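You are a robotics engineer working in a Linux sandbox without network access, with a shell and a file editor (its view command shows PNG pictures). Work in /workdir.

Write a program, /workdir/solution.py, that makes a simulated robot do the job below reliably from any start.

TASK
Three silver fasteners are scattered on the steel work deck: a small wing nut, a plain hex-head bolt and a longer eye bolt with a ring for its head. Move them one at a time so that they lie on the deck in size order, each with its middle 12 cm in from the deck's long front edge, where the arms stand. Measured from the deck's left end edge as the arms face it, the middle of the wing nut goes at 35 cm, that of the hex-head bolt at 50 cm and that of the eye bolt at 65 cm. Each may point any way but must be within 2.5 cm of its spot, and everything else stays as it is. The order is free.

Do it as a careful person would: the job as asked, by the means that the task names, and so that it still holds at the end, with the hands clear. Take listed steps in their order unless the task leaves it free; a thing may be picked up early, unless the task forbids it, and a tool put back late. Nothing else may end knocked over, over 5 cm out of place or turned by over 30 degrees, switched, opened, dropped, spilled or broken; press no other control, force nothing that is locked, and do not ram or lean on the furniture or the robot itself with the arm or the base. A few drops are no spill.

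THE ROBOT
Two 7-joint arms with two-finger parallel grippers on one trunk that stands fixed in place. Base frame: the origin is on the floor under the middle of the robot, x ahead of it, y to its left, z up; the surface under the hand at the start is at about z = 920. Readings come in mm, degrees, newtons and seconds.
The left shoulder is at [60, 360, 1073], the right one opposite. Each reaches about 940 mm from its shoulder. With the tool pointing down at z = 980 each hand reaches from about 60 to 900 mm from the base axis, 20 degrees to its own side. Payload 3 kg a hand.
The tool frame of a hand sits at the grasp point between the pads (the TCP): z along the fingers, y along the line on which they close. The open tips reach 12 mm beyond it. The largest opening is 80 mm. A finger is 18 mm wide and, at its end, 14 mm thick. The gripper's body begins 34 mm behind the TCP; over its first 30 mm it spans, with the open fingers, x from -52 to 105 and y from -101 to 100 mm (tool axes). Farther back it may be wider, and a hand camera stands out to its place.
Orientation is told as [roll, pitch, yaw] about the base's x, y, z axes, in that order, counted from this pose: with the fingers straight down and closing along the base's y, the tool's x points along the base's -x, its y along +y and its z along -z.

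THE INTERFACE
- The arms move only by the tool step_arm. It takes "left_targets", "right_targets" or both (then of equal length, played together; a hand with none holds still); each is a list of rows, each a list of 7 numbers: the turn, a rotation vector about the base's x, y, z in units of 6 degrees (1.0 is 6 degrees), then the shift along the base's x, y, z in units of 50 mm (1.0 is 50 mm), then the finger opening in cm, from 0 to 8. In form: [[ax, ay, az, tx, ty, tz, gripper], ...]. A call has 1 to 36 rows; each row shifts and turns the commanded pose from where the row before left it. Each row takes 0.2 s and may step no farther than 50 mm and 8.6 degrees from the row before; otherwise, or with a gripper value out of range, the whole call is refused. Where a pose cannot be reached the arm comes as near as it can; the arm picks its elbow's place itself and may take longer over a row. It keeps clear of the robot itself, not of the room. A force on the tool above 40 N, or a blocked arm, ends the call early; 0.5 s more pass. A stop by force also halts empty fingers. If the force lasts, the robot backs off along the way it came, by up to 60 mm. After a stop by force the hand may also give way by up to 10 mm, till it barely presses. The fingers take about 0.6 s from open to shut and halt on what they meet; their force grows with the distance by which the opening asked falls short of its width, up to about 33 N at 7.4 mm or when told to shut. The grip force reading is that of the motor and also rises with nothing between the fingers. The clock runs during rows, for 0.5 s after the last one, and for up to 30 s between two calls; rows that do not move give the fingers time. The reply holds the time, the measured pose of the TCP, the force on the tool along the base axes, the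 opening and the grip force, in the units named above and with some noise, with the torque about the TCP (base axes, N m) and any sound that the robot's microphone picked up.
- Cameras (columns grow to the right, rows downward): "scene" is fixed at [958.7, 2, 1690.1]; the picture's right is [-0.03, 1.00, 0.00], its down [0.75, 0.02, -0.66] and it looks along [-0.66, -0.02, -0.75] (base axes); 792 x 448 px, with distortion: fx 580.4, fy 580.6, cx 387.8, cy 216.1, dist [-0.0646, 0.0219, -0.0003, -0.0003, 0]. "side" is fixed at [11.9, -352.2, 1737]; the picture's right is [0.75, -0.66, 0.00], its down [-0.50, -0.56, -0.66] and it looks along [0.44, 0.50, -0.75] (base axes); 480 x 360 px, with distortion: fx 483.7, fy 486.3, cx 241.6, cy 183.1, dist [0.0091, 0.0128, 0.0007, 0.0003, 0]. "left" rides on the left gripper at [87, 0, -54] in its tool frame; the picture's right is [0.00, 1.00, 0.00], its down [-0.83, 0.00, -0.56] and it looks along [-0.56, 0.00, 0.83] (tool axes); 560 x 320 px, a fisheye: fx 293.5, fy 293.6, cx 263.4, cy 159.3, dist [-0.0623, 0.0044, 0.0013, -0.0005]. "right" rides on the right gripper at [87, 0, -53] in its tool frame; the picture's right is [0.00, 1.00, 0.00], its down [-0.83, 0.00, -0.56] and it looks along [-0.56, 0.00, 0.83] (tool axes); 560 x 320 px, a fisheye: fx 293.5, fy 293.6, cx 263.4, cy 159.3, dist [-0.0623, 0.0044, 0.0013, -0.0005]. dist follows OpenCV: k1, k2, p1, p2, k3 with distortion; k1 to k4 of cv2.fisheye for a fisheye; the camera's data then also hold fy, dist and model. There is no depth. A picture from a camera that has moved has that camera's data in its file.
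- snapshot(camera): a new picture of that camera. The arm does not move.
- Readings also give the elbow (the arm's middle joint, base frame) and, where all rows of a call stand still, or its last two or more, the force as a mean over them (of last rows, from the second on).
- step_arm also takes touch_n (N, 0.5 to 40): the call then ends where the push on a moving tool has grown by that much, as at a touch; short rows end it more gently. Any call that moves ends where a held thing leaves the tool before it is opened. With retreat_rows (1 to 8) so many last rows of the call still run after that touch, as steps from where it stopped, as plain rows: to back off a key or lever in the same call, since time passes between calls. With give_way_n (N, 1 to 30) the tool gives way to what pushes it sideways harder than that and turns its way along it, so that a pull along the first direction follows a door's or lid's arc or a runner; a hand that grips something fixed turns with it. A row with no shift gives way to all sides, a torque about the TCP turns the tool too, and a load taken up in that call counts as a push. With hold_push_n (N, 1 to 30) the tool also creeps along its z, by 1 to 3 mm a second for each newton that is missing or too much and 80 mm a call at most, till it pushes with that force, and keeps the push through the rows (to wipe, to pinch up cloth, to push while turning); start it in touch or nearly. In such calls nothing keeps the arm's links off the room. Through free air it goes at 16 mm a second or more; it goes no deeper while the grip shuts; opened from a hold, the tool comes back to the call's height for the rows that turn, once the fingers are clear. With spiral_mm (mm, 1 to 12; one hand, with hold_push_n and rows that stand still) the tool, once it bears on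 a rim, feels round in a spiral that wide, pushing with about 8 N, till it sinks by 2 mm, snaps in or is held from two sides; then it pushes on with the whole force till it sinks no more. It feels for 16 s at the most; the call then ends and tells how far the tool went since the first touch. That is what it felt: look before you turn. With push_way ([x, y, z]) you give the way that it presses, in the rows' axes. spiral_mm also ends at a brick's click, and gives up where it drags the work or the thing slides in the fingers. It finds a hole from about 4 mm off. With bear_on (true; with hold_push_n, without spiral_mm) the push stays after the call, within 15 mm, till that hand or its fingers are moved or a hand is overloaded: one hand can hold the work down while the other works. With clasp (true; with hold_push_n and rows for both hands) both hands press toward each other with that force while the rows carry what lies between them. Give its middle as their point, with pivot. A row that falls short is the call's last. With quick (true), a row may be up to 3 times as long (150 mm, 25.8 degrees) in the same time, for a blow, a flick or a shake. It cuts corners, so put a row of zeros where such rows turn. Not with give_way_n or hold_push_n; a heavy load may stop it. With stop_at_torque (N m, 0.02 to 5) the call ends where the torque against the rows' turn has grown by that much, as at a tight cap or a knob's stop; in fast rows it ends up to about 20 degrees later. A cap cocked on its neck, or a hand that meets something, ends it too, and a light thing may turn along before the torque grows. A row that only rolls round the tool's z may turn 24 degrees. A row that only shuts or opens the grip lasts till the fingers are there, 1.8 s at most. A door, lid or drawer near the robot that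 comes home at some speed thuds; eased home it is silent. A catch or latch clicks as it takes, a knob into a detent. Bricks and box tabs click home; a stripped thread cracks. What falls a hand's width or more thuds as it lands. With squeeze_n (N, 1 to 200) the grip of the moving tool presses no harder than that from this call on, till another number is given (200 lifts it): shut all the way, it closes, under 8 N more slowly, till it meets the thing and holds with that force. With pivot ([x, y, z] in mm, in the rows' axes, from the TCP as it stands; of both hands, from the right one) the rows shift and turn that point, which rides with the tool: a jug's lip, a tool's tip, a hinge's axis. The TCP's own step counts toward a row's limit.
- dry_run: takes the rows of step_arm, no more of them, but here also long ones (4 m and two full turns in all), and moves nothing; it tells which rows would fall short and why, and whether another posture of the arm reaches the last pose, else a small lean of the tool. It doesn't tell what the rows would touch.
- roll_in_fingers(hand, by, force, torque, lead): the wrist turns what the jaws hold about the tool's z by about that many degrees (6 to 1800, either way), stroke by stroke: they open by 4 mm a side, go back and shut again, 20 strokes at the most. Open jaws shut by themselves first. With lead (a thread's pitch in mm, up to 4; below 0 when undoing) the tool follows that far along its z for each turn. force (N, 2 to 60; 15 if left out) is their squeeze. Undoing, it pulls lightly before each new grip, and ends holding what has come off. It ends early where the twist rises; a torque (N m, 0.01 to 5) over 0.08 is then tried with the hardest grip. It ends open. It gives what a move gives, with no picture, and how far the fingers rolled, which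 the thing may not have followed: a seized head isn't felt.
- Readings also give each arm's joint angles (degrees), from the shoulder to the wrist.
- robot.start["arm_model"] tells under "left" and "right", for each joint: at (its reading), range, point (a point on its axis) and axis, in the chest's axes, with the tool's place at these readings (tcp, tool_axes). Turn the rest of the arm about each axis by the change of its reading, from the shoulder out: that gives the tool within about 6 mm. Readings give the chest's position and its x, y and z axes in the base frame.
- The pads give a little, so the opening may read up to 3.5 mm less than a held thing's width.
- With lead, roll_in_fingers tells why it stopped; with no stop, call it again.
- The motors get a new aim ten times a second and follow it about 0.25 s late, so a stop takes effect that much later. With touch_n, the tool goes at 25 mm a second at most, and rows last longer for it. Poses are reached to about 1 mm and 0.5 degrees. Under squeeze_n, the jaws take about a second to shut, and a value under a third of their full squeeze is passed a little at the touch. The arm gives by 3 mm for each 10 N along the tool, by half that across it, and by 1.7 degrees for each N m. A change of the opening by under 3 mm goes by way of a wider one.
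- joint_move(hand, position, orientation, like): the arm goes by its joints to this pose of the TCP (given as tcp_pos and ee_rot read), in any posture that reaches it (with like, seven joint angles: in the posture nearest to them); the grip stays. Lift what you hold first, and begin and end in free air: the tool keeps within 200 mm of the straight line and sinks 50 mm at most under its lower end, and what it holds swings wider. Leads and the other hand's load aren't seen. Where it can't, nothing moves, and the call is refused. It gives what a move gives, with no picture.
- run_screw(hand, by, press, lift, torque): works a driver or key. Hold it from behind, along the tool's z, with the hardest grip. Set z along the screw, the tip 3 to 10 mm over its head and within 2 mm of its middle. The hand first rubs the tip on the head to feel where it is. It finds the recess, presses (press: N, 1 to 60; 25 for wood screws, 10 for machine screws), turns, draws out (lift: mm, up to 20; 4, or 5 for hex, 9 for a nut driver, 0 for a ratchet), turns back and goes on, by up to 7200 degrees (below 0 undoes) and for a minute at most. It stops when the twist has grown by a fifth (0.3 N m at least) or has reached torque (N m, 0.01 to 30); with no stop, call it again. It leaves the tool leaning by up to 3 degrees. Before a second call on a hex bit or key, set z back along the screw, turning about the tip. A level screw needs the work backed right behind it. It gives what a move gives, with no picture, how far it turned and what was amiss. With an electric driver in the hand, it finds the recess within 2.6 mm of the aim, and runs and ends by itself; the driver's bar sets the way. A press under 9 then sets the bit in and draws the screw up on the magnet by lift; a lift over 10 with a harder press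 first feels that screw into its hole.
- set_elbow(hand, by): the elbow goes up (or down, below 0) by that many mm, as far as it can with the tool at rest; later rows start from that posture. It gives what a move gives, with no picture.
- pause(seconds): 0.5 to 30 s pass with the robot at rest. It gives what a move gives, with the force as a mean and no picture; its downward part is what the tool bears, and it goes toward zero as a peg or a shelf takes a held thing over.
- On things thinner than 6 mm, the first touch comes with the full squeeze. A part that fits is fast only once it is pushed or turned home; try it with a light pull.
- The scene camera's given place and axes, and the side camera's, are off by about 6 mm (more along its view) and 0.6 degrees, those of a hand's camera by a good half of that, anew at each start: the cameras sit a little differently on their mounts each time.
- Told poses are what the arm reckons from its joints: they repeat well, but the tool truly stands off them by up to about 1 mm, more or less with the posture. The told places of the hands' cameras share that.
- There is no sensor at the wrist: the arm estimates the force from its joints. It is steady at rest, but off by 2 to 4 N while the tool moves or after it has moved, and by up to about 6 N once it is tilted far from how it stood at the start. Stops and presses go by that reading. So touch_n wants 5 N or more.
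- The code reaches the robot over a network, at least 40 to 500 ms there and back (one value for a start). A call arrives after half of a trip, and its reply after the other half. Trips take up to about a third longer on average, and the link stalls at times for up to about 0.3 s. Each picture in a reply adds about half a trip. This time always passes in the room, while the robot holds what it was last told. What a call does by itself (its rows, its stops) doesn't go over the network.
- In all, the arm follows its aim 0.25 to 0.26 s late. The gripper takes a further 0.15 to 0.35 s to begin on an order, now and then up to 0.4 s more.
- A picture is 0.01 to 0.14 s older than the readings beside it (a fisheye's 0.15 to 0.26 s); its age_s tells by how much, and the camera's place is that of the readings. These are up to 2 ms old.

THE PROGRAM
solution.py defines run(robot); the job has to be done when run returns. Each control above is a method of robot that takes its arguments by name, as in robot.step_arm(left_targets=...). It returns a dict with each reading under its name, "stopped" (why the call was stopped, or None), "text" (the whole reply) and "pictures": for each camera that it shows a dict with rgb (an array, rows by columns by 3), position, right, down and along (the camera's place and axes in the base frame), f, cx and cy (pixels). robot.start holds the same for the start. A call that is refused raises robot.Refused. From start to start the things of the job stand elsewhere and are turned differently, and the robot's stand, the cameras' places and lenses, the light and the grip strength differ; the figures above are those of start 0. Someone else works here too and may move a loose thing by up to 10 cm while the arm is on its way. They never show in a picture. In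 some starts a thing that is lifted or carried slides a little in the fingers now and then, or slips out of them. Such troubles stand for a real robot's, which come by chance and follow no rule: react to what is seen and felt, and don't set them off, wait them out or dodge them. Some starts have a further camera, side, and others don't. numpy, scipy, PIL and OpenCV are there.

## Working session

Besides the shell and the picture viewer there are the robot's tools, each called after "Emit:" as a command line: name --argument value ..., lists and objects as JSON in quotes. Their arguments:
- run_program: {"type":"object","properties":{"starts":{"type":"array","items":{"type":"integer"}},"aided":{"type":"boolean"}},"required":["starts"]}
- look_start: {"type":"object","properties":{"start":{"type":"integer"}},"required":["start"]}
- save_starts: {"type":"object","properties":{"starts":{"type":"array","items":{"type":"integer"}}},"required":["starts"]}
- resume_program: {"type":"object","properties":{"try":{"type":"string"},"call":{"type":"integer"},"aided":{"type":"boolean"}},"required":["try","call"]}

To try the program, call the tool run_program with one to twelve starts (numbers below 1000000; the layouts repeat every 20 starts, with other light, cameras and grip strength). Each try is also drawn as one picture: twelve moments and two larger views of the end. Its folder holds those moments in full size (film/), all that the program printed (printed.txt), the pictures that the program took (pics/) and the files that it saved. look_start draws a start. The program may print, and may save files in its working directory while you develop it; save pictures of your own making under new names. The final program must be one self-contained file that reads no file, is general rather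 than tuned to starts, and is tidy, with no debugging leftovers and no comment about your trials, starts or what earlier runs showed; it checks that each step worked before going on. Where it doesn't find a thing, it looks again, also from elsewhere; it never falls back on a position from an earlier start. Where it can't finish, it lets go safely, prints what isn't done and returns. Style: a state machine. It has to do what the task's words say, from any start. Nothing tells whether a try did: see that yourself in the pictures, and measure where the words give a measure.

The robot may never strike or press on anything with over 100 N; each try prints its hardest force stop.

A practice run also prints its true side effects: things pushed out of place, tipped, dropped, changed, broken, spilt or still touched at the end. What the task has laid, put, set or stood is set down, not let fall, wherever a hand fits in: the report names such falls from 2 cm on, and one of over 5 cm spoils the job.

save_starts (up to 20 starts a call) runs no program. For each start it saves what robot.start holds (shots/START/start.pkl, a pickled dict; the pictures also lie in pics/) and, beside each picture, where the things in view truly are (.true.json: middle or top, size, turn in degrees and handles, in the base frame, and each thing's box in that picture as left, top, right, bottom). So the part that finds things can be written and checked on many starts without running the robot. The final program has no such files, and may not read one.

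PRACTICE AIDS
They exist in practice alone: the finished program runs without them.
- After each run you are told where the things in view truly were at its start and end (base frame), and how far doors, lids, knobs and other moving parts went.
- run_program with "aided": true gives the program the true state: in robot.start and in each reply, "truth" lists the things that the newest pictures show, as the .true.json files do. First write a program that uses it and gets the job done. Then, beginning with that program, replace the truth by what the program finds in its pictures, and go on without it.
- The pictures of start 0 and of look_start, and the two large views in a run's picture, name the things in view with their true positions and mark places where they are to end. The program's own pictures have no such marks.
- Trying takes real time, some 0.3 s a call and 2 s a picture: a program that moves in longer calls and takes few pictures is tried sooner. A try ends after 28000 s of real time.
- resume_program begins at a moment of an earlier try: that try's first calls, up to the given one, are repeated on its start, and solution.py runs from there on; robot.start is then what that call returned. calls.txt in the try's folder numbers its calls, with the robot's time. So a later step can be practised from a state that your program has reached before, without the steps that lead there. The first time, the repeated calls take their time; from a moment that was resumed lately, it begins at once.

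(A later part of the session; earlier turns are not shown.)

```bash
cd /workdir; ls runs/002_start0 runs/002_start0/pics; cut -c1-330 runs/002_start0/printed.txt | grep -v '^\(left_\|right_\|chest\)' | head -60
```

```text
runs/002_start0:
calls.txt
film
film.png
pics
printed.txt
solution.py

runs/002_start0/pics:
000_left.json
000_left.png
000_right.json
000_right.png
000_scene.json
000_scene.png
000_side.json
000_side.png
002_left.json
002_left.png
003_right.json
003_right.png
004_scene.json
004_scene.png
006_left.json
006_left.png
008_right.json
008_right.png
011_right.json
011_right.png
013_right.json
013_right.png
016_right.json
016_right.png
019_right.json
019_right.png
021_right.json
021_right.png
026_right.json
026_right.png
031_right.json
031_right.png
035_left.json
035_left.png
038_left.json
038_left.png
044_left.json
044_left.png
050_left.json
050_left.png
052_left.json
052_left.png
055_left.json
055_left.png
061_left.json
061_left.png
067_left.json
067_left.png
dict_keys(['stopped', 'text', 't', 'left_tcp_pos', 'left_ee_rot', 'left_ft_force', 'left_wrist_torque', 'left_gripper_width', 'left_grip_force', 'left_joint angles', 'left_elbow', 'right_tcp_pos', 'right_ee_rot', 'right_ft_force', 'right_wrist_torque', 'right_gripper_width', 'right_grip_force', 'right_joint angles', 'right_elbow
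left t 2.1 goal [ 380  330 1200] err [0.8 0.2 0. ] [-0.2, 19.8, -0.1] F [0.0, 0.4, -0.3] w 79.9 0.1 [1.1, -29.3, 2.4, 126.2, 2.4, 102.9, 3.1] None []
right t 2.1 goal [ 380 -150 1200] err [-0.4 -0.7 -1. ] [-0.2, 19.9, -0.2] F [-0.5, -0.8, -1.6] w 79.9 0.1 [13.6, -21.1, 12.0, 119.2, 12.3, 99.7, 24.4] None []
t: 2.1
left joints allow a turn about the tool's z of: [290.0, -200.0]
right joints allow a turn about the tool's z of: [100.0, -240.0]
taken dict_keys(['stopped', 'text', 'taken', 'truth', 'pictures'])
left t 4.8 goal [ 380  480 1200] err [-1.  -0.2 -0.1] [0.2, 0.3, 0.2] F [0.0, -0.2, -0.1] w 79.9 0.1 [-5.1, -40.4, -11.1, 135.9, -7.4, 84.3, -12.7] None []
right t 7.0 goal [ 433. -123. 1030.] err [-0.9  0.3  0.3] [0.0, -0.1, 0.2] F [-1.5, -0.3, -0.8] w 79.9 0.1 [13.4, -16.3, 18.7, 141.9, 6.4, 53.6, 27.4] None []
right t 10.5 goal [ 433. -123. 1030.] err [1.  0.6 0.6] [-0.2, 0.1, 89.8] F [0.4, 0.6, 0.5] w 79.9 0.2 [24.4, -15.3, 7.9, 141.7, 2.3, 53.4, -59.2] None []
right t 12.5 goal [ 433. -123.  970.] err [ 0.1  0.2 -0.7] [0.2, -0.1, 90.0] F [-1.5, -0.2, -0.1] w 34.0 0.0 [24.3, -9.4, 8.2, 145.8, 2.3, 43.6, -59.3] None []
right t 15.5 goal [ 433. -123.  925.] err [0.4 0.6 7.3] [0.2, -0.1, 90.0] F [-0.3, -1.3, -1.0] w 33.7 0.4 [24.1, -4.8, 8.4, 147.4, 1.5, 37.4, -58.6] stopped in row 9 (right hand): the force on the tool passed its limit at 40 N (the readings are from after the stop); the commanded pose is now the measured one []
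t: 15.5
right joints allow a turn about the tool's z of: [180.0, -150.0]
stops so far: 1, the hardest at 40 N
stopped in row 9 (right hand): the force on the tool passed its limit at 40 N (the readings are from after the stop); the commanded pose is now the measured one
right t 16.9 goal [ 433.  -123.   934.3] err [ 0.2 -0.6 -0.2] [0.2, -0.1, 90.0] F [-1.0, -0.9, -0.3] w 34.0 0.0 [24.0, -5.1, 8.4, 147.4, 1.6, 37.7, -58.9] None []
right t 18.3 goal [ 433.  -123.   934.3] err [0.1 0.4 0. ] [-0.3, -0.2, 90.0] F [-0.8, -1.0, 0.4] w 11.6 33.0 [24.1, -5.2, 8.5, 147.6, 1.2, 37.2, -58.4] None []
t: 18.3
right joints allow a turn about the tool's z of: [180.0, -150.0]
stops so far: 1, the hardest at 40 N
right t 19.6 goal [ 433.  -123.   972.3] err [-0.5  0.1  0.1] [0.2, 0.3, 90.0] F [-2.1, -1.1, -0.2] w 11.6 32.8 [24.2, -9.8, 8.4, 145.6, 1.8, 44.4, -58.8] None []
{'stopped': None, 'text': 'every row is in reach', 'every row is in reach': '', 'truth': [{'name': 'wing nut', 'centre': [433.0, -123.0, 967.0], 'size': [38.0, 12.0, 19.0], 'yaw': -90.0, 'tilt': 1, 'foot_top_z': [958.0, 977.0]}, {'name': 'steel deck', 'top': [720.0, -200.0, 920.0], 'size': [1400.0, 640.0], 'yaw': -90.0}, {'name'
{'stopped': None, 'text': 'every row is in reach', 'every row is in reach': '', 'truth': [{'name': 'wing nut', 'centre': [433.0, -123.0, 967.0], 'size': [38.0, 12.0, 19.0], 'yaw': -90.0, 'tilt': 1, 'foot_top_z': [958.0, 977.0]}, {'name': 'steel deck', 'top': [720.0, -200.0, 920.0], 'size': [1400.0, 640.0], 'yaw': -90.0}, {'name'
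right t 23.1 goal [480.  200.  972.3] err [0.4 0.1 0.4] [-0.2, 0.1, 89.9] F [-0.1, -0.3, -1.1] w 11.6 32.9 [40.0, 33.1, 16.5, 87.3, -10.5, 61.0, -30.8] None []
right t 25.7 goal [480.  200.  934.3] err [0.3 0.4 0.1] [-0.2, 0.1, 89.8] F [-0.7, -0.8, 0.1] w 11.6 32.5 [40.2, 35.7, 16.1, 89.0, -11.3, 56.8, -30.3] None []
right t 27.2 goal [480.  200.  934.3] err [-0.4 -0.4 -0.5] [0.4, -0.4, 90.4] F [-1.2, -1.2, -1.3] w 33.7 0.0 [39.6, 35.5, 16.5, 89.5, -10.8, 56.5, -31.2] None []
right t 28.5 goal [ 480  200 1030] err [ 0.2  0.  -0.2] [-0.1, 0.0, 89.8] F [-0.1, -0.7, -1.9] w 33.7 0.0 [39.5, 30.2, 17.5, 83.5, -9.5, 67.7, -31.4] None []
right t 32.2 goal [ 450 -300 1150] err [ 0.  -0.7  0. ] [0.2, 0.2, 0.1] F [-1.0, -0.3, -1.5] w 33.7 0.1 [12.8, -29.7, -3.6, 136.3, -1.6, 73.5, 10.1] None []
left t 35.4 goal [ 395.   62. 1030.] err [-0.9  0.   1.3] [0.0, 0.1, -89.9] F [-0.3, 0.3, 0.3] w 79.9 0.0 [33.2, -14.4, 8.3, 140.6, 2.4, 53.8, -50.1] None []
left t 37.4 goal [395.  62. 970.] err [ 0.3  0.  -0.6] [0.1, 0.1, -89.9] F [0.3, 0.7, 0.6] w 34.0 0.0 [32.9, -8.4, 8.9, 144.7, 1.6, 43.6, -49.5] None []
left t 40.3 goal [395.  62. 925.] err [0.6 0.8 7.3] [0.1, -0.2, -90.3] F [0.4, 0.8, -0.4] w 34.0 0.0 [32.6, -4.0, 9.0, 146.5, 1.2, 37.3, -49.6] stopped in row 9 (left hand): the force on the tool passed its limit at 40 N (the readings are from after the stop); the commanded pose is now the measured one []
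left t 41.2 goal [395.   62.  933.8] err [ 0.4 -0.1 -0.2] [0.1, -0.2, -90.3] F [-0.2, 0.6, -0.7] w 34.0 0.0 [32.6, -4.0, 9.1, 146.4, 1.2, 37.4, -49.5] None []
left t 42.7 goal [395.   62.  933.8] err [-0.7 -0.2  0. ] [-0.2, 0.1, -89.8] F [0.0, 1.2, -0.5] w 8.8 32.7 [32.7, -4.1, 9.1, 146.2, 1.2, 38.1, -48.9] None []
left t 43.6 goal [395.   62.  972.3] err [ 0.   0.1 -0.1] [-0.1, 0.0, -89.8] F [-0.4, 0.7, -1.4] w 8.8 33.0 [32.7, -8.8, 9.0, 144.6, 2.0, 44.2, -49.7] None []
left t 45.4 goal [480.   50.  972.3] err [0.8 0.1 0.3] [0.2, 0.1, -89.9] F [0.0, 0.7, 0.1] w 8.8 32.7 [29.7, 3.1, 6.7, 130.5, -0.7, 46.4, -53.0] None []
left t 47.7 goal [480.   50.  933.8] err [-0.5  0.1  0.2] [0.2, 0.1, -89.9] F [-0.4, 0.6, 0.4] w 8.8 33.1 [29.7, 6.8, 6.8, 132.3, -1.6, 40.8, -52.3] None []
left t 49.1 goal [480.   50.  933.8] err [-0.3  0.1  0.1] [-0.3, 0.1, -90.4] F [-0.6, 0.8, 0.4] w 33.7 0.0 [29.5, 7.0, 6.9, 132.0, -1.1, 41.4, -53.3] None []
left t 50.5 goal [ 480   50 1030] err [ 0.   0.6 -0.8] [0.0, -0.3, -89.9] F [-1.6, 1.3, -0.5] w 33.7 0.1 [29.0, -1.9, 7.3, 127.3, 0.6, 54.4, -54.0] None []
left t 52.9 goal [ 587.  -25. 1030.] err [ 0.3 -0.7  0.4] [0.2, -0.1, -89.9] F [0.4, 0.0, -0.7] w 79.6 0.1 [29.6, 20.2, 7.5, 97.5, -3.0, 62.3, -51.9] None []
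left t 54.9 goal [587. -25. 970.] err [0.3 0.1 0.4] [0.0, 0.1, -89.9] F [-0.6, 0.6, -0.2] w 34.0 0.2 [29.5, 23.9, 7.4, 101.1, -3.8, 55.3, -51.4] None []
left t 58.1 goal [587. -25. 925.] err [0.1 0.  7.4] [0.0, 0.1, -89.9] F [0.4, 0.3, 0.1] w 34.0 0.1 [29.5, 26.8, 7.4, 102.6, -4.4, 50.9, -51.0] stopped in row 10 (left hand): the force on the tool changed by as much as was asked; the commanded pose now lies on the row's line, as far along as the tool got []
left t 59.1 goal [587.  -25.  933.9] err [-0.2  0.3 -0.1] [0.0, 0.1, -90.4] F [0.7, -0.4, -0.1] w 34.0 0.0 [29.4, 26.7, 7.5, 102.6, -4.4, 51.1, -51.5] None []
left t 60.5 goal [587.  -25.  933.9] err [0.  0.4 0.1] [0.0, -0.4, -89.9] F [0.1, -0.7, 0.0] w 6.5 33.6 [29.3, 26.6, 7.6, 102.9, -4.0, 50.6, -51.4] None []
left t 61.4 goal [587.  -25.  972.4] err [ 0.3 -0.7 -0.6] [-0.1, 0.2, -89.9] F [0.1, 0.9, -1.7] w 0.0 25.6 [29.2, 23.9, 7.9, 100.9, -4.0, 55.7, -51.2] None []
left t 62.8 goal [ 480.  -100.   972.4] err [106.3  73.6  -0.6] [-0.1, 0.1, -90.0] F [-0.5, 0.9, -0.7] w 0.0 25.8 [29.1, 23.9, 8.0, 100.9, -4.0, 55.6, -51.2] stopped in row 1 (left hand): the held thing left the tool; the commanded pose is now the measured one []
left t 69.0 goal [ 480.  -100.   933.9] err [ 1.  -0.2  0.1] [0.0, 0.1, -89.9] F [0.5, -0.3, -0.6] w 0.0 25.2 [36.9, 22.3, 11.5, 109.8, -5.9, 48.5, -38.5] None []
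left t 70.4 goal [ 480.  -100.   933.9] err [-0.1 -0.1 -0.1] [0.0, 0.1, -89.9] F [0.4, -0.2, -0.1] w 34.0 0.1 [36.9, 22.2, 11.5, 109.9, -5.9, 48.5, -38.4] None []
left t 71.8 goal [ 480 -100 1030] err [-0.2  0.2  0.5] [0.1, 0.0, -90.0] F [0.6, 0.1, -1.1] w 34.0 0.0 [35.9, 15.1, 12.8, 105.2, -3.9, 60.0, -39.8] None []
```

View /workdir/runs/002_start0/film.png

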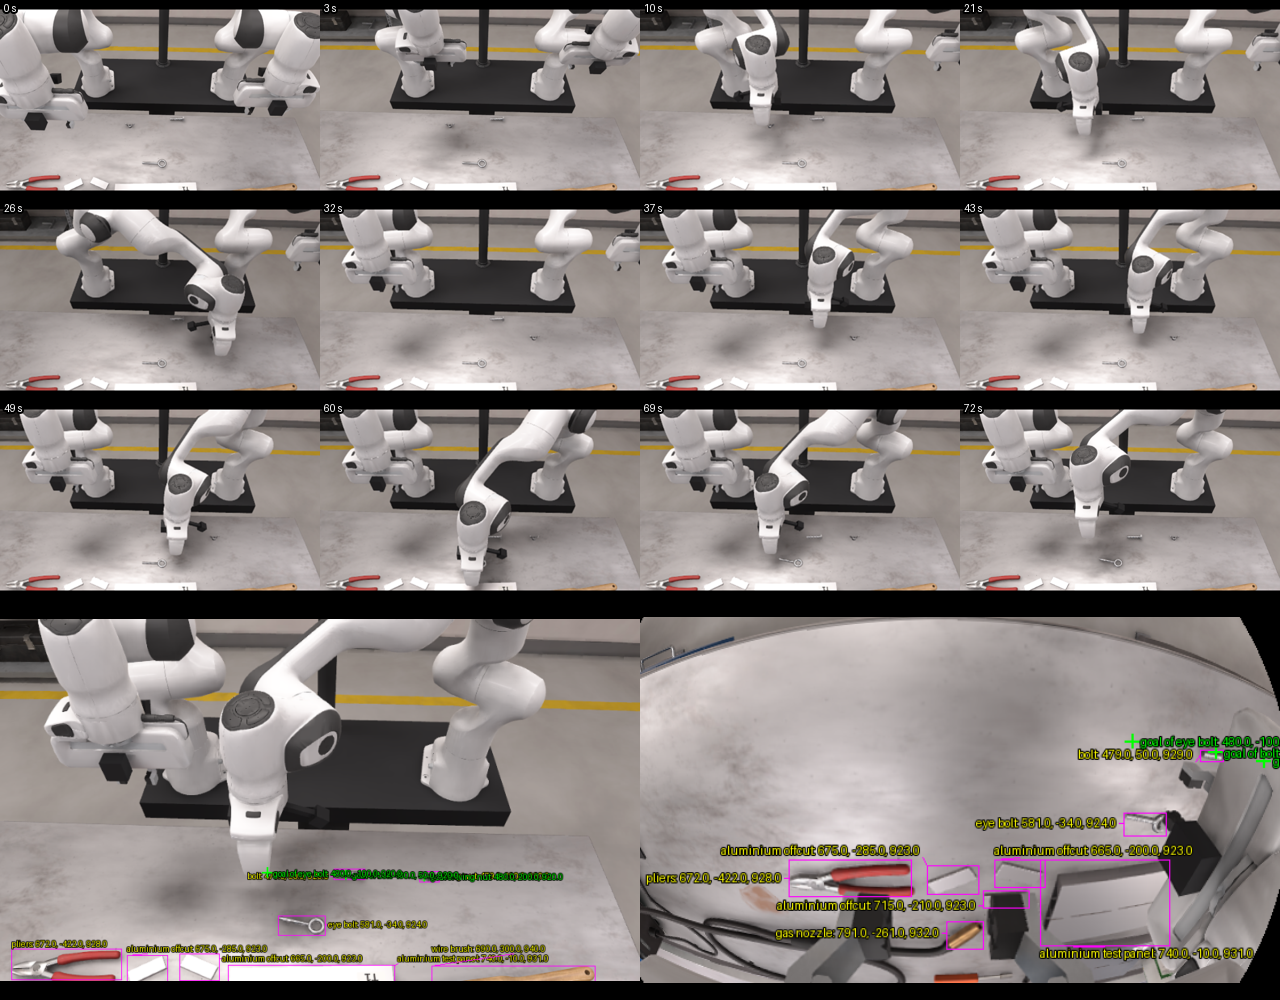

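```bash
cd /workdir; cat > dev/mont.py <<'E'
import sys,cv2,numpy as np,glob
out,cols=sys.argv[1],int(sys.argv[2]); ims=[]
for f in sys.argv[3:]:
    im=cv2.imread(f); im=cv2.resize(im,(560,320)); cv2.putText(im,f[-22:],(5,14),0,0.5,(0,255,255),1); ims.append(im)
while len(ims)%cols: ims.append(ims[0]*0)
cv2.imwrite(out,np.vstack([np.hstack(ims[i:i+cols]) for i in range(0,len(ims),cols)]))
E
cd runs/002_start0/pics; python3 ../../../dev/mont.py ../../../dev/a.png 3 002_left.png 003_right.png 006_left.png 008_right.png 011_right.png 013_right.png 021_right.png 035_left.png 044_left.png 052_left.png 055_left.png 061_left.png; cat 011_right.json; cat ../calls.txt | cut -c1-200 | head -8
```

```text
{"position": [433.3, -209.6, 1083.6], "right": [-1.0, 0.0061, -0.0013], "down": [0.0043, 0.828, 0.5607], "along": [0.0045, 0.5607, -0.828], "f": 293.5, "cx": 263.4, "cy": 159.3, "fy": 293.6, "dist": [-0.0623, 0.0044, 0.0013, -0.0005], "model": "fisheye", "age_s": 0.217}1 2.1 s step_arm
2 2.3 s snapshot
3 2.7 s snapshot
4 3.1 s snapshot
5 4.8 s step_arm
6 5.0 s snapshot
7 7.0 s step_arm
8 7.2 s snapshot
```

View /workdir/dev/a.png

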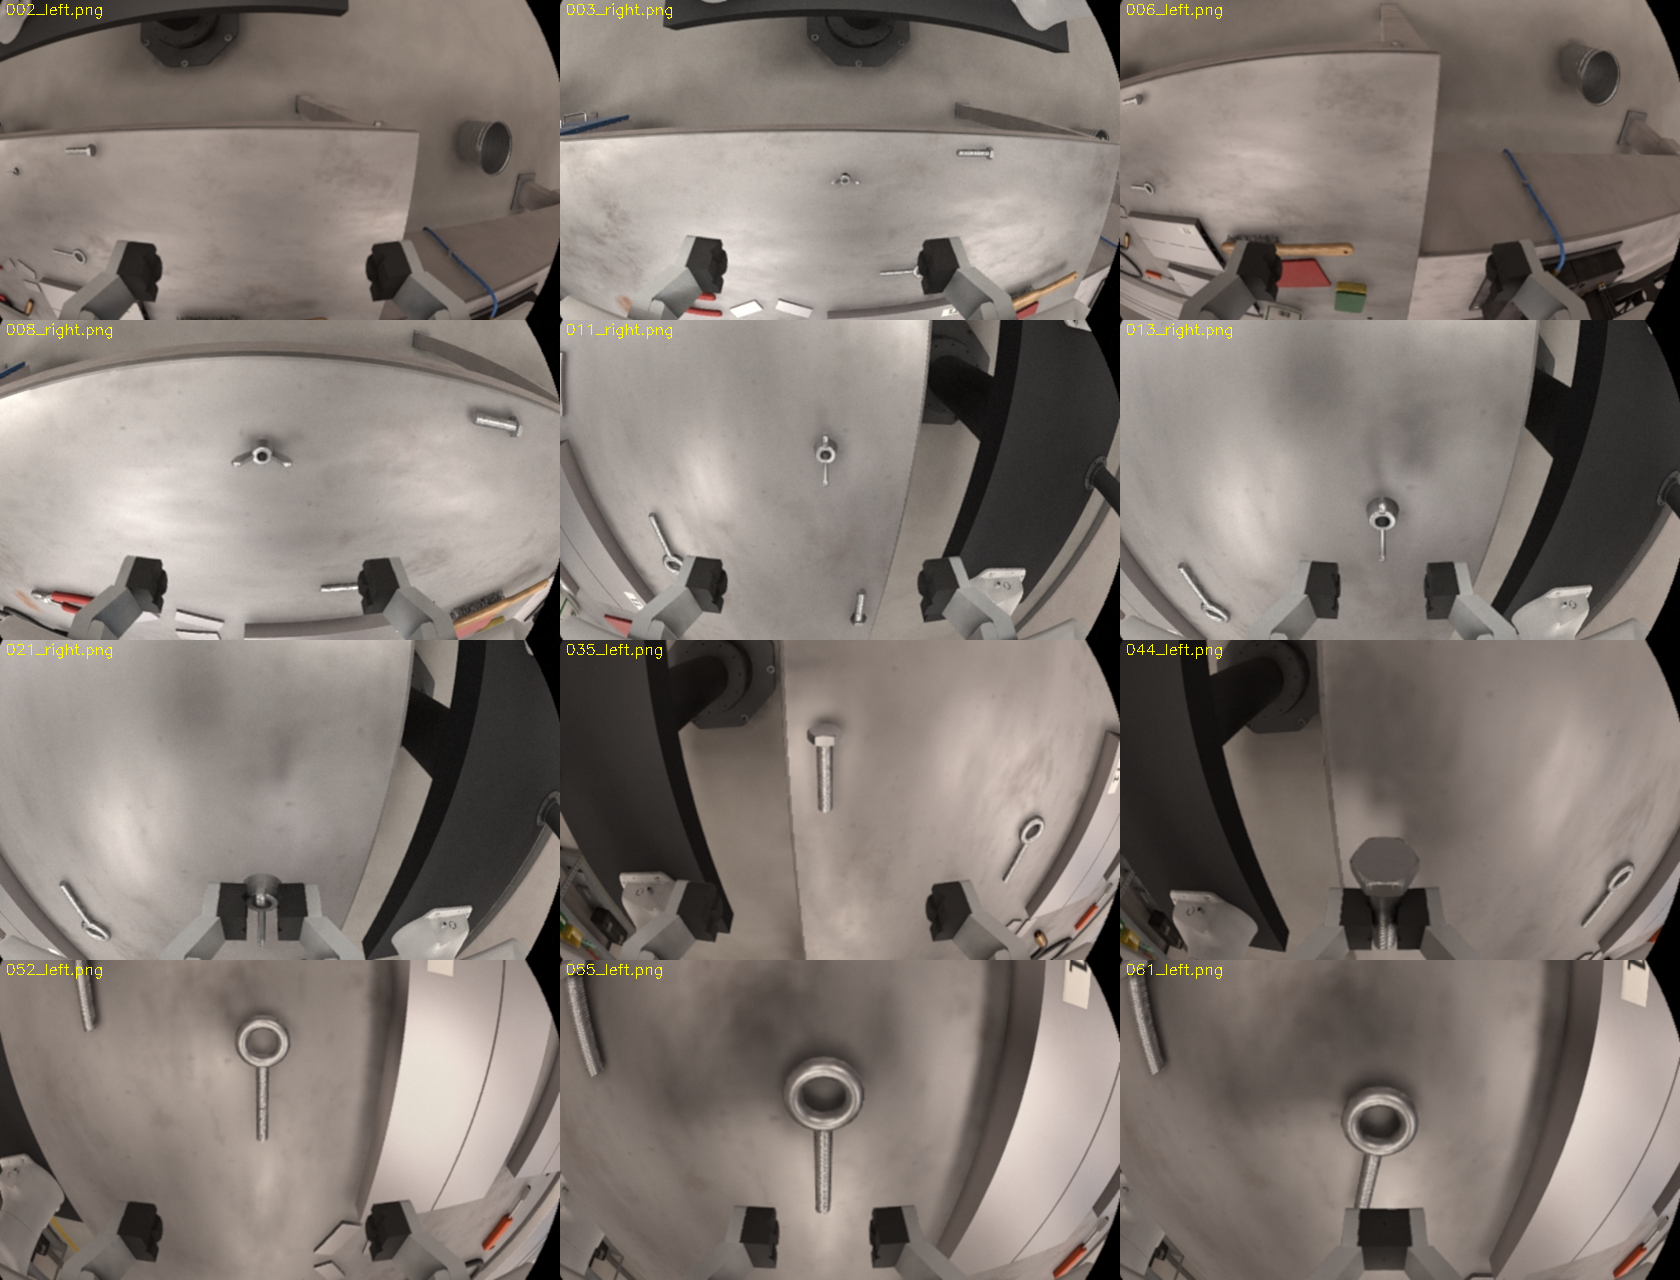

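```bash
cd /workdir; cat > solution.py <<'E'
import numpy as np, pickle, time
from scipy.spatial.transform import Rotation as Rot
R0=np.diag([-1.,1,-1])
def rot(p,y): return Rot.from_euler('xyz',[0,p,y],degrees=True).as_matrix()@R0
class A:
    def __init__(s,robot):
        s.r=robot; s.st=robot.start; s.truth={}; s.upd(robot.start); s.n=0; s.g={'left':8,'right':8}; s.log=[]
    def upd(s,rep):
        if 'left_tcp_pos' in rep: s.st=rep
        t=rep.get('truth') or []
        for o in t:
            old=s.truth.get(o['name'])
            s.truth[o['name']]=o
    def pose(s,h): return np.array(s.st[h+'_tcp_pos']),Rot.from_euler('xyz',s.st[h+'_ee_rot'],degrees=True).as_matrix()@R0
    def rows(s,h,p,R,n=None,step=40):
        p0,Ra=s.pose(h); d=np.array(p)-p0; rv=np.degrees(Rot.from_matrix(R@Ra.T).as_rotvec())
        k=max(1,int(np.ceil(np.linalg.norm(d)/step)),int(np.ceil(np.linalg.norm(rv)/8)))
        if n is None: return k
        return [list(rv/n/6)+list(d/n/50)+[s.g[h]]]*n+[[0]*6+[s.g[h]]]
    def show(s,tag,h,rep):
        print(tag,h,'t',rep['t'],rep[h+'_tcp_pos'],'F',rep[h+'_ft_force'][2],'w',rep[h+'_gripper_width'],rep[h+'_grip_force'],(rep['stopped'] or '')[:90],[l for l in rep['text'].split('\n') if 'sound' in l or 'heard' in l or 'short' in l])
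    def move(s,goals,step=40,tag=None,**kw):
        n=max(s.rows(h,*g,step=step) for h,g in goals.items())
        rep=s.r.step_arm(**{h+'_targets':s.rows(h,*g,n=n) for h,g in goals.items()},**kw)
        s.upd(rep)
        for h,g in goals.items():
            if tag or rep['stopped'] or np.linalg.norm(s.pose(h)[0]-g[0])>3: s.show(tag or 'MISS %s'%np.round(g[0]),h,rep)
        return rep
    def dz(s,h,dz,step,tag=None,**kw):
        n=max(1,int(np.ceil(abs(dz)/step)))
        rep=s.r.step_arm(**{h+'_targets':[[0,0,0,0,0,dz/n/50,s.g[h]]]*n},**kw); s.upd(rep)
        if tag or rep['stopped']: s.show(tag,h,rep)
        return rep
    def snap(s,c,tag):
        rep=s.r.snapshot(camera=c); s.upd(rep)
        s.log.append(dict(tag=tag,cam=c,pic=rep['pictures'][c],truth=dict(s.truth),st={k:v for k,v in s.st.items() if k not in('pictures','truth')}))
        return rep
def run(robot):
    a=A(robot)
    try: job(a)
    finally: pickle.dump(a.log,open('log.pkl','wb'))
def job(a):
    rng=np.random.default_rng(int(abs(a.st['left_tcp_pos'][0])*10))
    for l,r,p in (((470,520),(470,-230),30),((380,400),(380,-130),15),((450,230),(440,-330),5)):
        a.move({'left':([*l,1190],rot(p,0)),'right':([*r,1190],rot(p,0))})
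        a.snap('left','survey'); a.snap('right','survey')
    d=a.truth['steel deck']['top']; fx,ly=d[0]-360,d[1]+750
    goals={'wing nut':350,'bolt':500,'eye bolt':650}
    park={'left':([400,450,1150],rot(0,0)),'right':([400,-450,1150],rot(0,0))}
    todo=list(goals)
    G={k:np.array([fx+120,ly-v]) for k,v in goals.items()}
    for it in range(7):
        if not todo: break
        name=max(todo,key=lambda k:min(np.linalg.norm(np.array(a.truth[o]['centre'][:2])-G[k]) for o in goals if o!=k))
        c=np.array(a.truth[name]['centre']); g=G[name]
        h='left' if c[1]+g[1]>60 else 'right'; o='right' if h=='left' else 'left'; sg=1 if h=='right' else -1
        print('==',name,h,a.truth[name])
        a.move({o:park[o]})
        a.g[h]=8
        a.move({h:([c[0]+rng.normal()*15,c[1]+rng.normal()*15,1040],rot(0,sg*rng.uniform(-20,70)))}); a.snap(h,'near '+name)
        def aim():
            t=a.truth[name]; c=np.array(t['centre']); y=sg*((sg*t['yaw']+30)%180-30)
            return c,rot(0,y),t
        c,R,t=aim()
        a.move({h:([c[0],c[1],1030],R)}); a.snap(h,'hover '+name)
        c,R,t=aim()
        if name=='eye bolt': c[:2]+=4*np.array([np.cos(np.radians(t['yaw'])),np.sin(np.radians(t['yaw']))])
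        a.g[h]=3.0
        a.move({h:([c[0],c[1],985],R)}); a.snap(h,'low '+name)
        c2,_,t=aim()
        if np.linalg.norm(c2[:2]-c[:2])>8: print('MOVED',t); a.dz(h,60,30); continue
        a.dz(h,937-a.pose(h)[0][2],5,touch_n=6)
        a.dz(h,-9,1,touch_n=5,tag='touch')
        z0=a.pose(h)[0][2]
        a.dz(h,0.6,1)
        a.g[h]=0
        a.dz(h,0,1,tag='shut')
        rep=a.dz(h,40,10,tag='lift')
        if a.st[h+'_gripper_width']>3:
            rep=a.move({h:([*g,z0+40],R)},step=25,tag='carry')
        if a.st[h+'_gripper_width']>3:
            a.snap(h,'held '+name); print(a.truth[name])
            rep=a.dz(h,-35,5,touch_n=6,tag='lower')
            rep=a.dz(h,-6,1,touch_n=5,tag='set')
        else: print(rep['text'][-300:])
        a.g[h]=3.0
        a.dz(h,0,1)
        a.dz(h,1030-a.pose(h)[0][2],25); a.snap(h,'after '+name)
        print('after',a.truth[name])
        if np.linalg.norm(np.array(a.truth[name]['centre'][:2])-g)<15: todo.remove(name)
E
```

```text
(no output)
```

Emit:
run_program --starts '[0,1,2,3,4,5,6,7,8,9]' --aided true

```text
start 0: the program ran to its end; ended at 103 s after 66 calls; force stops 0; side effects: none; picture: runs/003_start0/film.png
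truly, at the start (base frame, mm): wing nut middle [433.0, -123.0, 930.0], turned -90.0 degrees; steel deck top [720.0, -200.0, 920.0], turned -90.0 degrees; bolt middle [395.0, 62.0, 929.0], turned -90.0 degrees; eye bolt middle [587.0, -21.0, 924.0], turned -90.0 degrees; wire brush middle [690.0, 300.0, 940.0], turned -82.0 degrees; aluminium offcut middle [675.0, -285.0, 923.0], turned -60.0 degrees; aluminium offcut middle [665.0, -200.0, 923.0], turned -110.0 degrees; aluminium offcut middle [715.0, -210.0, 923.0], turned -85.0 degrees; pliers middle [672.0, -422.0, 928.0], turned -85.0 degrees; gas nozzle middle [791.0, -261.0, 932.0], turned -132.0 degrees; torch trigger middle [813.0, -419.0, 935.0], slid to -0.0 (shut 0.0, open 5.0); scouring pad middle [810.0, 290.0, 925.0], turned -78.0 degrees; welding torch middle [804.0, -396.0, 933.0], turned -132.0 degrees; aluminium test panel middle [740.0, -10.0, 931.0], turned -87.0 degrees; sponge middle [880.0, 410.0, 936.0]; nozzle reamer middle [964.0, -234.0, 929.0], turned -86.0 degrees
truly, at the end (base frame, mm): wing nut middle [480.0, 200.0, 930.0], turned -90.0 degrees; steel deck top [720.0, -200.0, 920.0], turned -90.0 degrees; bolt middle [480.0, 50.0, 929.0], turned -91.0 degrees; eye bolt middle [481.0, -95.0, 924.0], turned -90.0 degrees; aluminium test panel middle [740.0, -10.0, 931.0], turned -87.0 degrees; wire brush middle [690.0, 300.0, 940.0], turned -82.0 degrees; aluminium offcut middle [665.0, -200.0, 923.0], turned -110.0 degrees; pliers middle [672.0, -422.0, 928.0], turned -85.0 degrees; aluminium offcut middle [715.0, -210.0, 923.0], turned -85.0 degrees; aluminium offcut middle [675.0, -285.0, 923.0], turned -60.0 degrees; scouring pad middle [810.0, 290.0, 925.0], turned -78.0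 degrees
truly, parts that move: torch trigger slides from 0 (shut) to 5 (open) mm: -0 at the start, -0 to -0 on the way, -0 at the end; spray bottle trigger turns from 0 (shut) to 20 (open) degrees: -0 at the start, -0 to -0 on the way, -0 at the end
123.5, 933.4] F 1.1 w 11.9 33.0  []
lift left t 28.4 [432.6, -122.9, 972.3] F 0.2 w 11.9 33.0  []
carry left t 32.1 [480.1, 200.5, 972.5] F -0.1 w 11.9 32.9  []
{'name': 'wing nut', 'centre': [480.0, 201.0, 968.0], 'size': [38.0, 12.0, 19.0], 'yaw': -90.0, 'tilt': 0, 'foot_top_z': [958.0, 977.0]}
lower left t 34.6 [480.1, 200.0, 938.1] F 0.0 w 11.9 33.0  []
set left t 36.8 [480.3, 199.9, 934.2] F 0.6 w 11.9 32.8 stopped in row 6 (left hand): the force on the tool changed by as much as was asked; the c []
after {'name': 'wing nut', 'centre': [480.0, 200.0, 930.0], 'size': [38.0, 12.0, 19.0], 'yaw': -90.0, 'tilt': 0, 'foot_top_z': [920.0, 939.0]}
== eye bolt right {'name': 'eye bolt', 'centre': [587.0, -21.0, 924.0], 'size': [85.0, 32.0, 8.0], 'yaw': -90.0, 'tilt': 0, 'foot_top_z': [920.0, 928.0]}
touch right t 57.5 [587.6, -25.3, 932.1] F 1.0 w 30.3 0.0 stopped in row 8 (right hand): the force on the tool changed by as much as was asked; the  []
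shut right t 59.8 [587.6, -25.3, 932.1] F -0.1 w 6.5 32.9  []
lift right t 61.4 [587.0, -25.4, 972.8] F -1.8 w 6.5 32.8  []
carry right t 63.5 [480.9, -99.8, 971.7] F -1.3 w 6.5 32.4  []
{'name': 'eye bolt', 'centre': [481.0, -96.0, 964.0], 'size': [85.0, 32.0, 8.0], 'yaw': -90.0, 'tilt': 0, 'foot_top_z': [959.0, 968.0]}
lower right t 66.0 [480.4, -99.7, 937.2] F -1.1 w 6.5 33.0  []
set right t 68.0 [480.5, -99.4, 932.4] F 0.2 w 6.5 33.0  []
after {'name': 'eye bolt', 'centre': [481.0, -95.0, 924.0], 'size': [85.0, 32.0, 8.0], 'yaw': -90.0, 'tilt': 0, 'foot_top_z': [920.0, 928.0]}
== bolt left {'name': 'bolt', 'centre': [395.0, 62.0, 929.0], 'size': [58.0, 20.0, 17.0], 'yaw': -90.0, 'tilt': 0, 'foot_top_z': [920.0, 937.0]}
touch left t 88.9 [395.2, 61.4, 932.3] F 0.1 w 30.3 0.0 stopped in row 7 (left hand): the force on the tool changed by as much as was asked; the c []
shut left t 91.2 [395.3, 61.3, 933.4] F 0.7 w 8.5 32.8  []
lift left t 92.7 [395.3, 62.1, 973.1] F -1.8 w 8.5 33.2  []
carry left t 94.5 [480.5, 50.0, 971.8] F -1.1 w 8.5 32.7  []
{'name': 'bolt', 'centre': [480.0, 50.0, 967.0], 'size': [58.0, 20.0, 17.0], 'yaw': -91.0, 'tilt': 0, 'foot_top_z': [959.0, 976.0]}
lower left t 97.0 [480.3, 49.7, 936.9] F 0.4 w 8.5 32.8  []
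set left t 99.2 [480.4, 49.5, 933.2] F 0.4 w 8.5 32.7 stopped in row 6 (left hand): the force on the tool changed by as much as was asked; the c []
after {'name': 'bolt', 'centre': [480.0, 50.0, 929.0], 'size': [58.0, 20.0, 17.0], 'yaw': -91.0, 'tilt': 0, 'foot_top_z': [920.0, 937.0]}

start 1: the program ran to its end; ended at 161 s after 124 calls; force stops 0; side effects: none; picture: runs/003_start1/film.png
truly, at the start (base frame, mm): wing nut middle [560.0, -140.0, 930.0], turned -90.0 degrees; steel deck top [670.0, -200.0, 920.0], turned -90.0 degrees; bolt middle [371.0, 231.0, 929.0], turned -90.0 degrees; eye bolt middle [521.0, 64.0, 924.0], turned -90.0 degrees; aluminium offcut middle [615.0, -200.0, 923.0], turned -110.0 degrees; aluminium offcut middle [625.0, -285.0, 923.0], turned -60.0 degrees; aluminium offcut middle [665.0, -210.0, 923.0], turned -85.0 degrees; wire brush middle [640.0, 300.0, 940.0], turned -82.0 degrees; gas nozzle middle [741.0, -262.0, 932.0], turned -132.0 degrees; pliers middle [622.0, -422.0, 928.0], turned -85.0 degrees; aluminium test panel middle [690.0, -10.0, 931.0], turned -87.0 degrees; torch trigger middle [763.0, -419.0, 935.0], slid to -0.0 (shut 0.0, open 5.0); scouring pad middle [760.0, 290.0, 925.0], turned -78.0 degrees; welding torch middle [754.0, -397.0, 933.0], turned -132.0 degrees; nozzle reamer middle [914.0, -234.0, 929.0], turned -86.0 degrees; sponge middle [830.0, 410.0, 936.0]
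truly, at the end (base frame, mm): wing nut middle [564.0, -140.0, 930.0], turned -90.0 degrees; steel deck top [670.0, -200.0, 920.0], turned -90.0 degrees; bolt middle [430.0, 51.0, 929.0], turned -92.0 degrees; eye bolt middle [429.0, -96.0, 924.0], turned -65.0 degrees; aluminium offcut middle [615.0, -200.0, 923.0], turned -110.0 degrees; aluminium offcut middle [665.0, -210.0, 923.0], turned -85.0 degrees; aluminium offcut middle [625.0, -285.0, 923.0], turned -60.0 degrees; aluminium test panel middle [690.0, -10.0, 931.0], turned -87.0 degrees; gas nozzle middle [741.0, -262.0, 932.0], turned -132.0 degrees; pliers middle [622.0, -422.0, 928.0], turned -85.0 degrees; torch trigger middle [763.0, -419.0, 935.0], slid to -0.0 (shut 0.0, open 5.0); wire brush middle [640.0, 300.0, 940.0], turned -82.0 degrees; welding torch middle [754.0, -397.0, 933.0], turned -132.0 degrees; aluminium test panel middle [900.0, 10.0, 931.0], turned -94.0 degrees; nozzle reamer middle [914.0, -234.0, 929.0], turned -86.0 degrees
truly, parts that move: torch trigger slides from 0 (shut) to 5 (open) mm: -0 at the start, -0 to -0 on the way, -0 at the end; spray bottle trigger turns from 0 (shut) to 20 (open) degrees: -0 at the start, -0 to -0 on the way, -0 at the end
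d by as much as was asked; the c []
shut left t 107.7 [371.3, 230.1, 933.1] F 1.6 w 8.5 36.2  []
lift left t 109.1 [370.6, 230.7, 973.8] F 0.2 w 8.5 35.9  []
carry left t 111.5 [430.5, 49.6, 972.2] F 1.9 w 0.0 27.8  []
30.4
right_grip_force: 0.0
right_joint angles: [-25.6, -38.3, 8.7, 142.3, 5.6, 75.9, -20.1]
right_elbow: [-54.1, -292.1, 1371.2]
left joints allow a turn about the tool's z of: [150.0, -170.0]
chest position: [-0.1, -0.0, 1072.9]
chest axes: [[1.0, -0.0001, 0.0], [0.0001, 1.0, 0.0], [0.0, 0.0, 1.0]]
after {'name': 'bolt', 'centre': [414.0, 91.0, 929.0], 'size': [58.0, 20.0, 17.0], 'yaw': -91.0, 'tilt': 0, 'foot_top_z': [920.0, 937.0]}
== bolt left {'name': 'bolt', 'centre': [414.0, 91.0, 929.0], 'size': [58.0, 20.0, 17.0], 'yaw': -91.0, 'tilt': 0, 'foot_top_z': [920.0, 937.0]}
touch left t 128.2 [414.0, 90.7, 932.6] F 4.1 w 29.5 0.0 stopped in row 8 (left hand): the force on the tool changed by as much as was asked; the c []
shut left t 130.2 [413.8, 90.8, 933.1] F 3.3 w 8.5 36.3  []
lift left t 131.6 [413.5, 91.0, 973.2] F 2.0 w 8.5 36.4  []
carry left t 132.8 [430.6, 50.1, 972.2] F 0.4 w 8.5 36.1  []
{'name': 'bolt', 'centre': [430.0, 51.0, 968.0], 'size': [58.0, 20.0, 17.0], 'yaw': -92.0, 'tilt': 1, 'foot_top_z': [959.0, 976.0]}
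lower left t 134.9 [429.9, 49.8, 937.6] F 1.2 w 8.5 35.8  []
set left t 136.7 [430.1, 50.0, 933.1] F 2.5 w 8.5 36.3 stopped in row 6 (left hand): the force on the tool changed by as much as was asked; the c []
after {'name': 'bolt', 'centre': [430.0, 51.0, 929.0], 'size': [58.0, 20.0, 17.0], 'yaw': -92.0, 'tilt': 0, 'foot_top_z': [920.0, 937.0]}
== wing nut right {'name': 'wing nut', 'centre': [560.0, -140.0, 930.0], 'size': [38.0, 12.0, 19.0], 'yaw': -90.0, 'tilt': 0, 'foot_top_z': [920.0, 939.0]}
touch right t 154.7 [560.1, -140.5, 932.4] F -0.8 w 30.0 0.1 stopped in row 8 (right hand): the force on the tool changed by as much as was asked; the  []
shut right t 156.7 [560.2, -140.4, 932.4] F -0.8 w 11.9 36.0  []
lift right t 158.0 [559.6, -140.8, 972.9] F -0.7 w 0.0 27.5  []
ght_grip_force: 27.5
right_joint angles: [-9.4, 8.0, 33.6, 125.5, -6.2, 48.2, -61.8]
right_elbow: [177.9, -332.9, 1376.1]
right joints allow a turn about the tool's z of: [180.0, -150.0]
chest position: [0.0, -0.1, 1072.9]
chest axes: [[1.0, 0.0, -0.0001], [0.0, 1.0, 0.0001], [0.0001, -0.0001, 1.0]]
after {'name': 'wing nut', 'centre': [564.0, -140.0, 930.0], 'size': [38.0, 12.0, 19.0], 'yaw': -90.0, 'tilt': 0, 'foot_top_z': [920.0, 939.0]}

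start 2: the program ran to its end; ended at 132 s after 101 calls; force stops 0; side effects: none; picture: runs/003_start2/film.png
truly, at the start (base frame, mm): wing nut middle [440.0, -129.0, 930.0], turned -90.0 degrees; steel deck top [720.0, -150.0, 920.0], turned -90.0 degrees; bolt middle [523.0, 297.0, 929.0], turned -90.0 degrees; eye bolt middle [412.0, 137.0, 924.0], turned -90.0 degrees; aluminium offcut middle [665.0, -150.0, 923.0], turned -110.0 degrees; aluminium offcut middle [715.0, -160.0, 923.0], turned -85.0 degrees; aluminium test panel middle [740.0, 40.0, 931.0], turned -87.0 degrees; aluminium offcut middle [675.0, -235.0, 923.0], turned -60.0 degrees; wire brush middle [690.0, 350.0, 940.0], turned -82.0 degrees; gas nozzle middle [791.0, -212.0, 932.0], turned -132.0 degrees; pliers middle [672.0, -372.0, 928.0], turned -85.0 degrees; scouring pad middle [810.0, 340.0, 925.0], turned -78.0 degrees; aluminium test panel middle [950.0, 60.0, 931.0], turned -94.0 degrees; torch trigger middle [813.0, -369.0, 935.0], slid to -0.0 (shut 0.0, open 5.0); sponge middle [880.0, 460.0, 936.0]
truly, at the end (base frame, mm): wing nut middle [480.0, 250.0, 930.0], turned -90.0 degrees; steel deck top [720.0, -150.0, 920.0], turned -90.0 degrees; bolt middle [481.0, 107.0, 925.0], turned -120.0 degrees; eye bolt middle [480.0, -45.0, 924.0], turned -90.0 degrees; wire brush middle [690.0, 350.0, 940.0], turned -82.0 degrees; aluminium test panel middle [740.0, 40.0, 931.0], turned -87.0 degrees; pliers middle [672.0, -372.0, 928.0], turned -85.0 degrees; scouring pad middle [810.0, 340.0, 925.0], turned -78.0 degrees; aluminium offcut middle [675.0, -235.0, 923.0], turned -60.0 degrees
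truly, parts that move: torch trigger slides from 0 (shut) to 5 (open) mm: -0 at the start, -0 to -0 on the way, -0 at the end
[]
shut left t 78.9 [493.1, 307.4, 932.5] F -2.2 w 8.5 42.0  []
lift left t 80.3 [492.5, 307.7, 973.3] F -2.8 w 8.5 41.6  []
carry left t 82.9 [480.1, 99.4, 971.9] F -0.1 w 0.0 33.1  []
0.0
right_grip_force: 0.1
right_joint angles: [7.1, -39.9, -17.4, 142.0, -11.2, 76.9, -3.9]
right_elbow: [-78.0, -402.1, 1365.9]
left joints allow a turn about the tool's z of: [120.0, -200.0]
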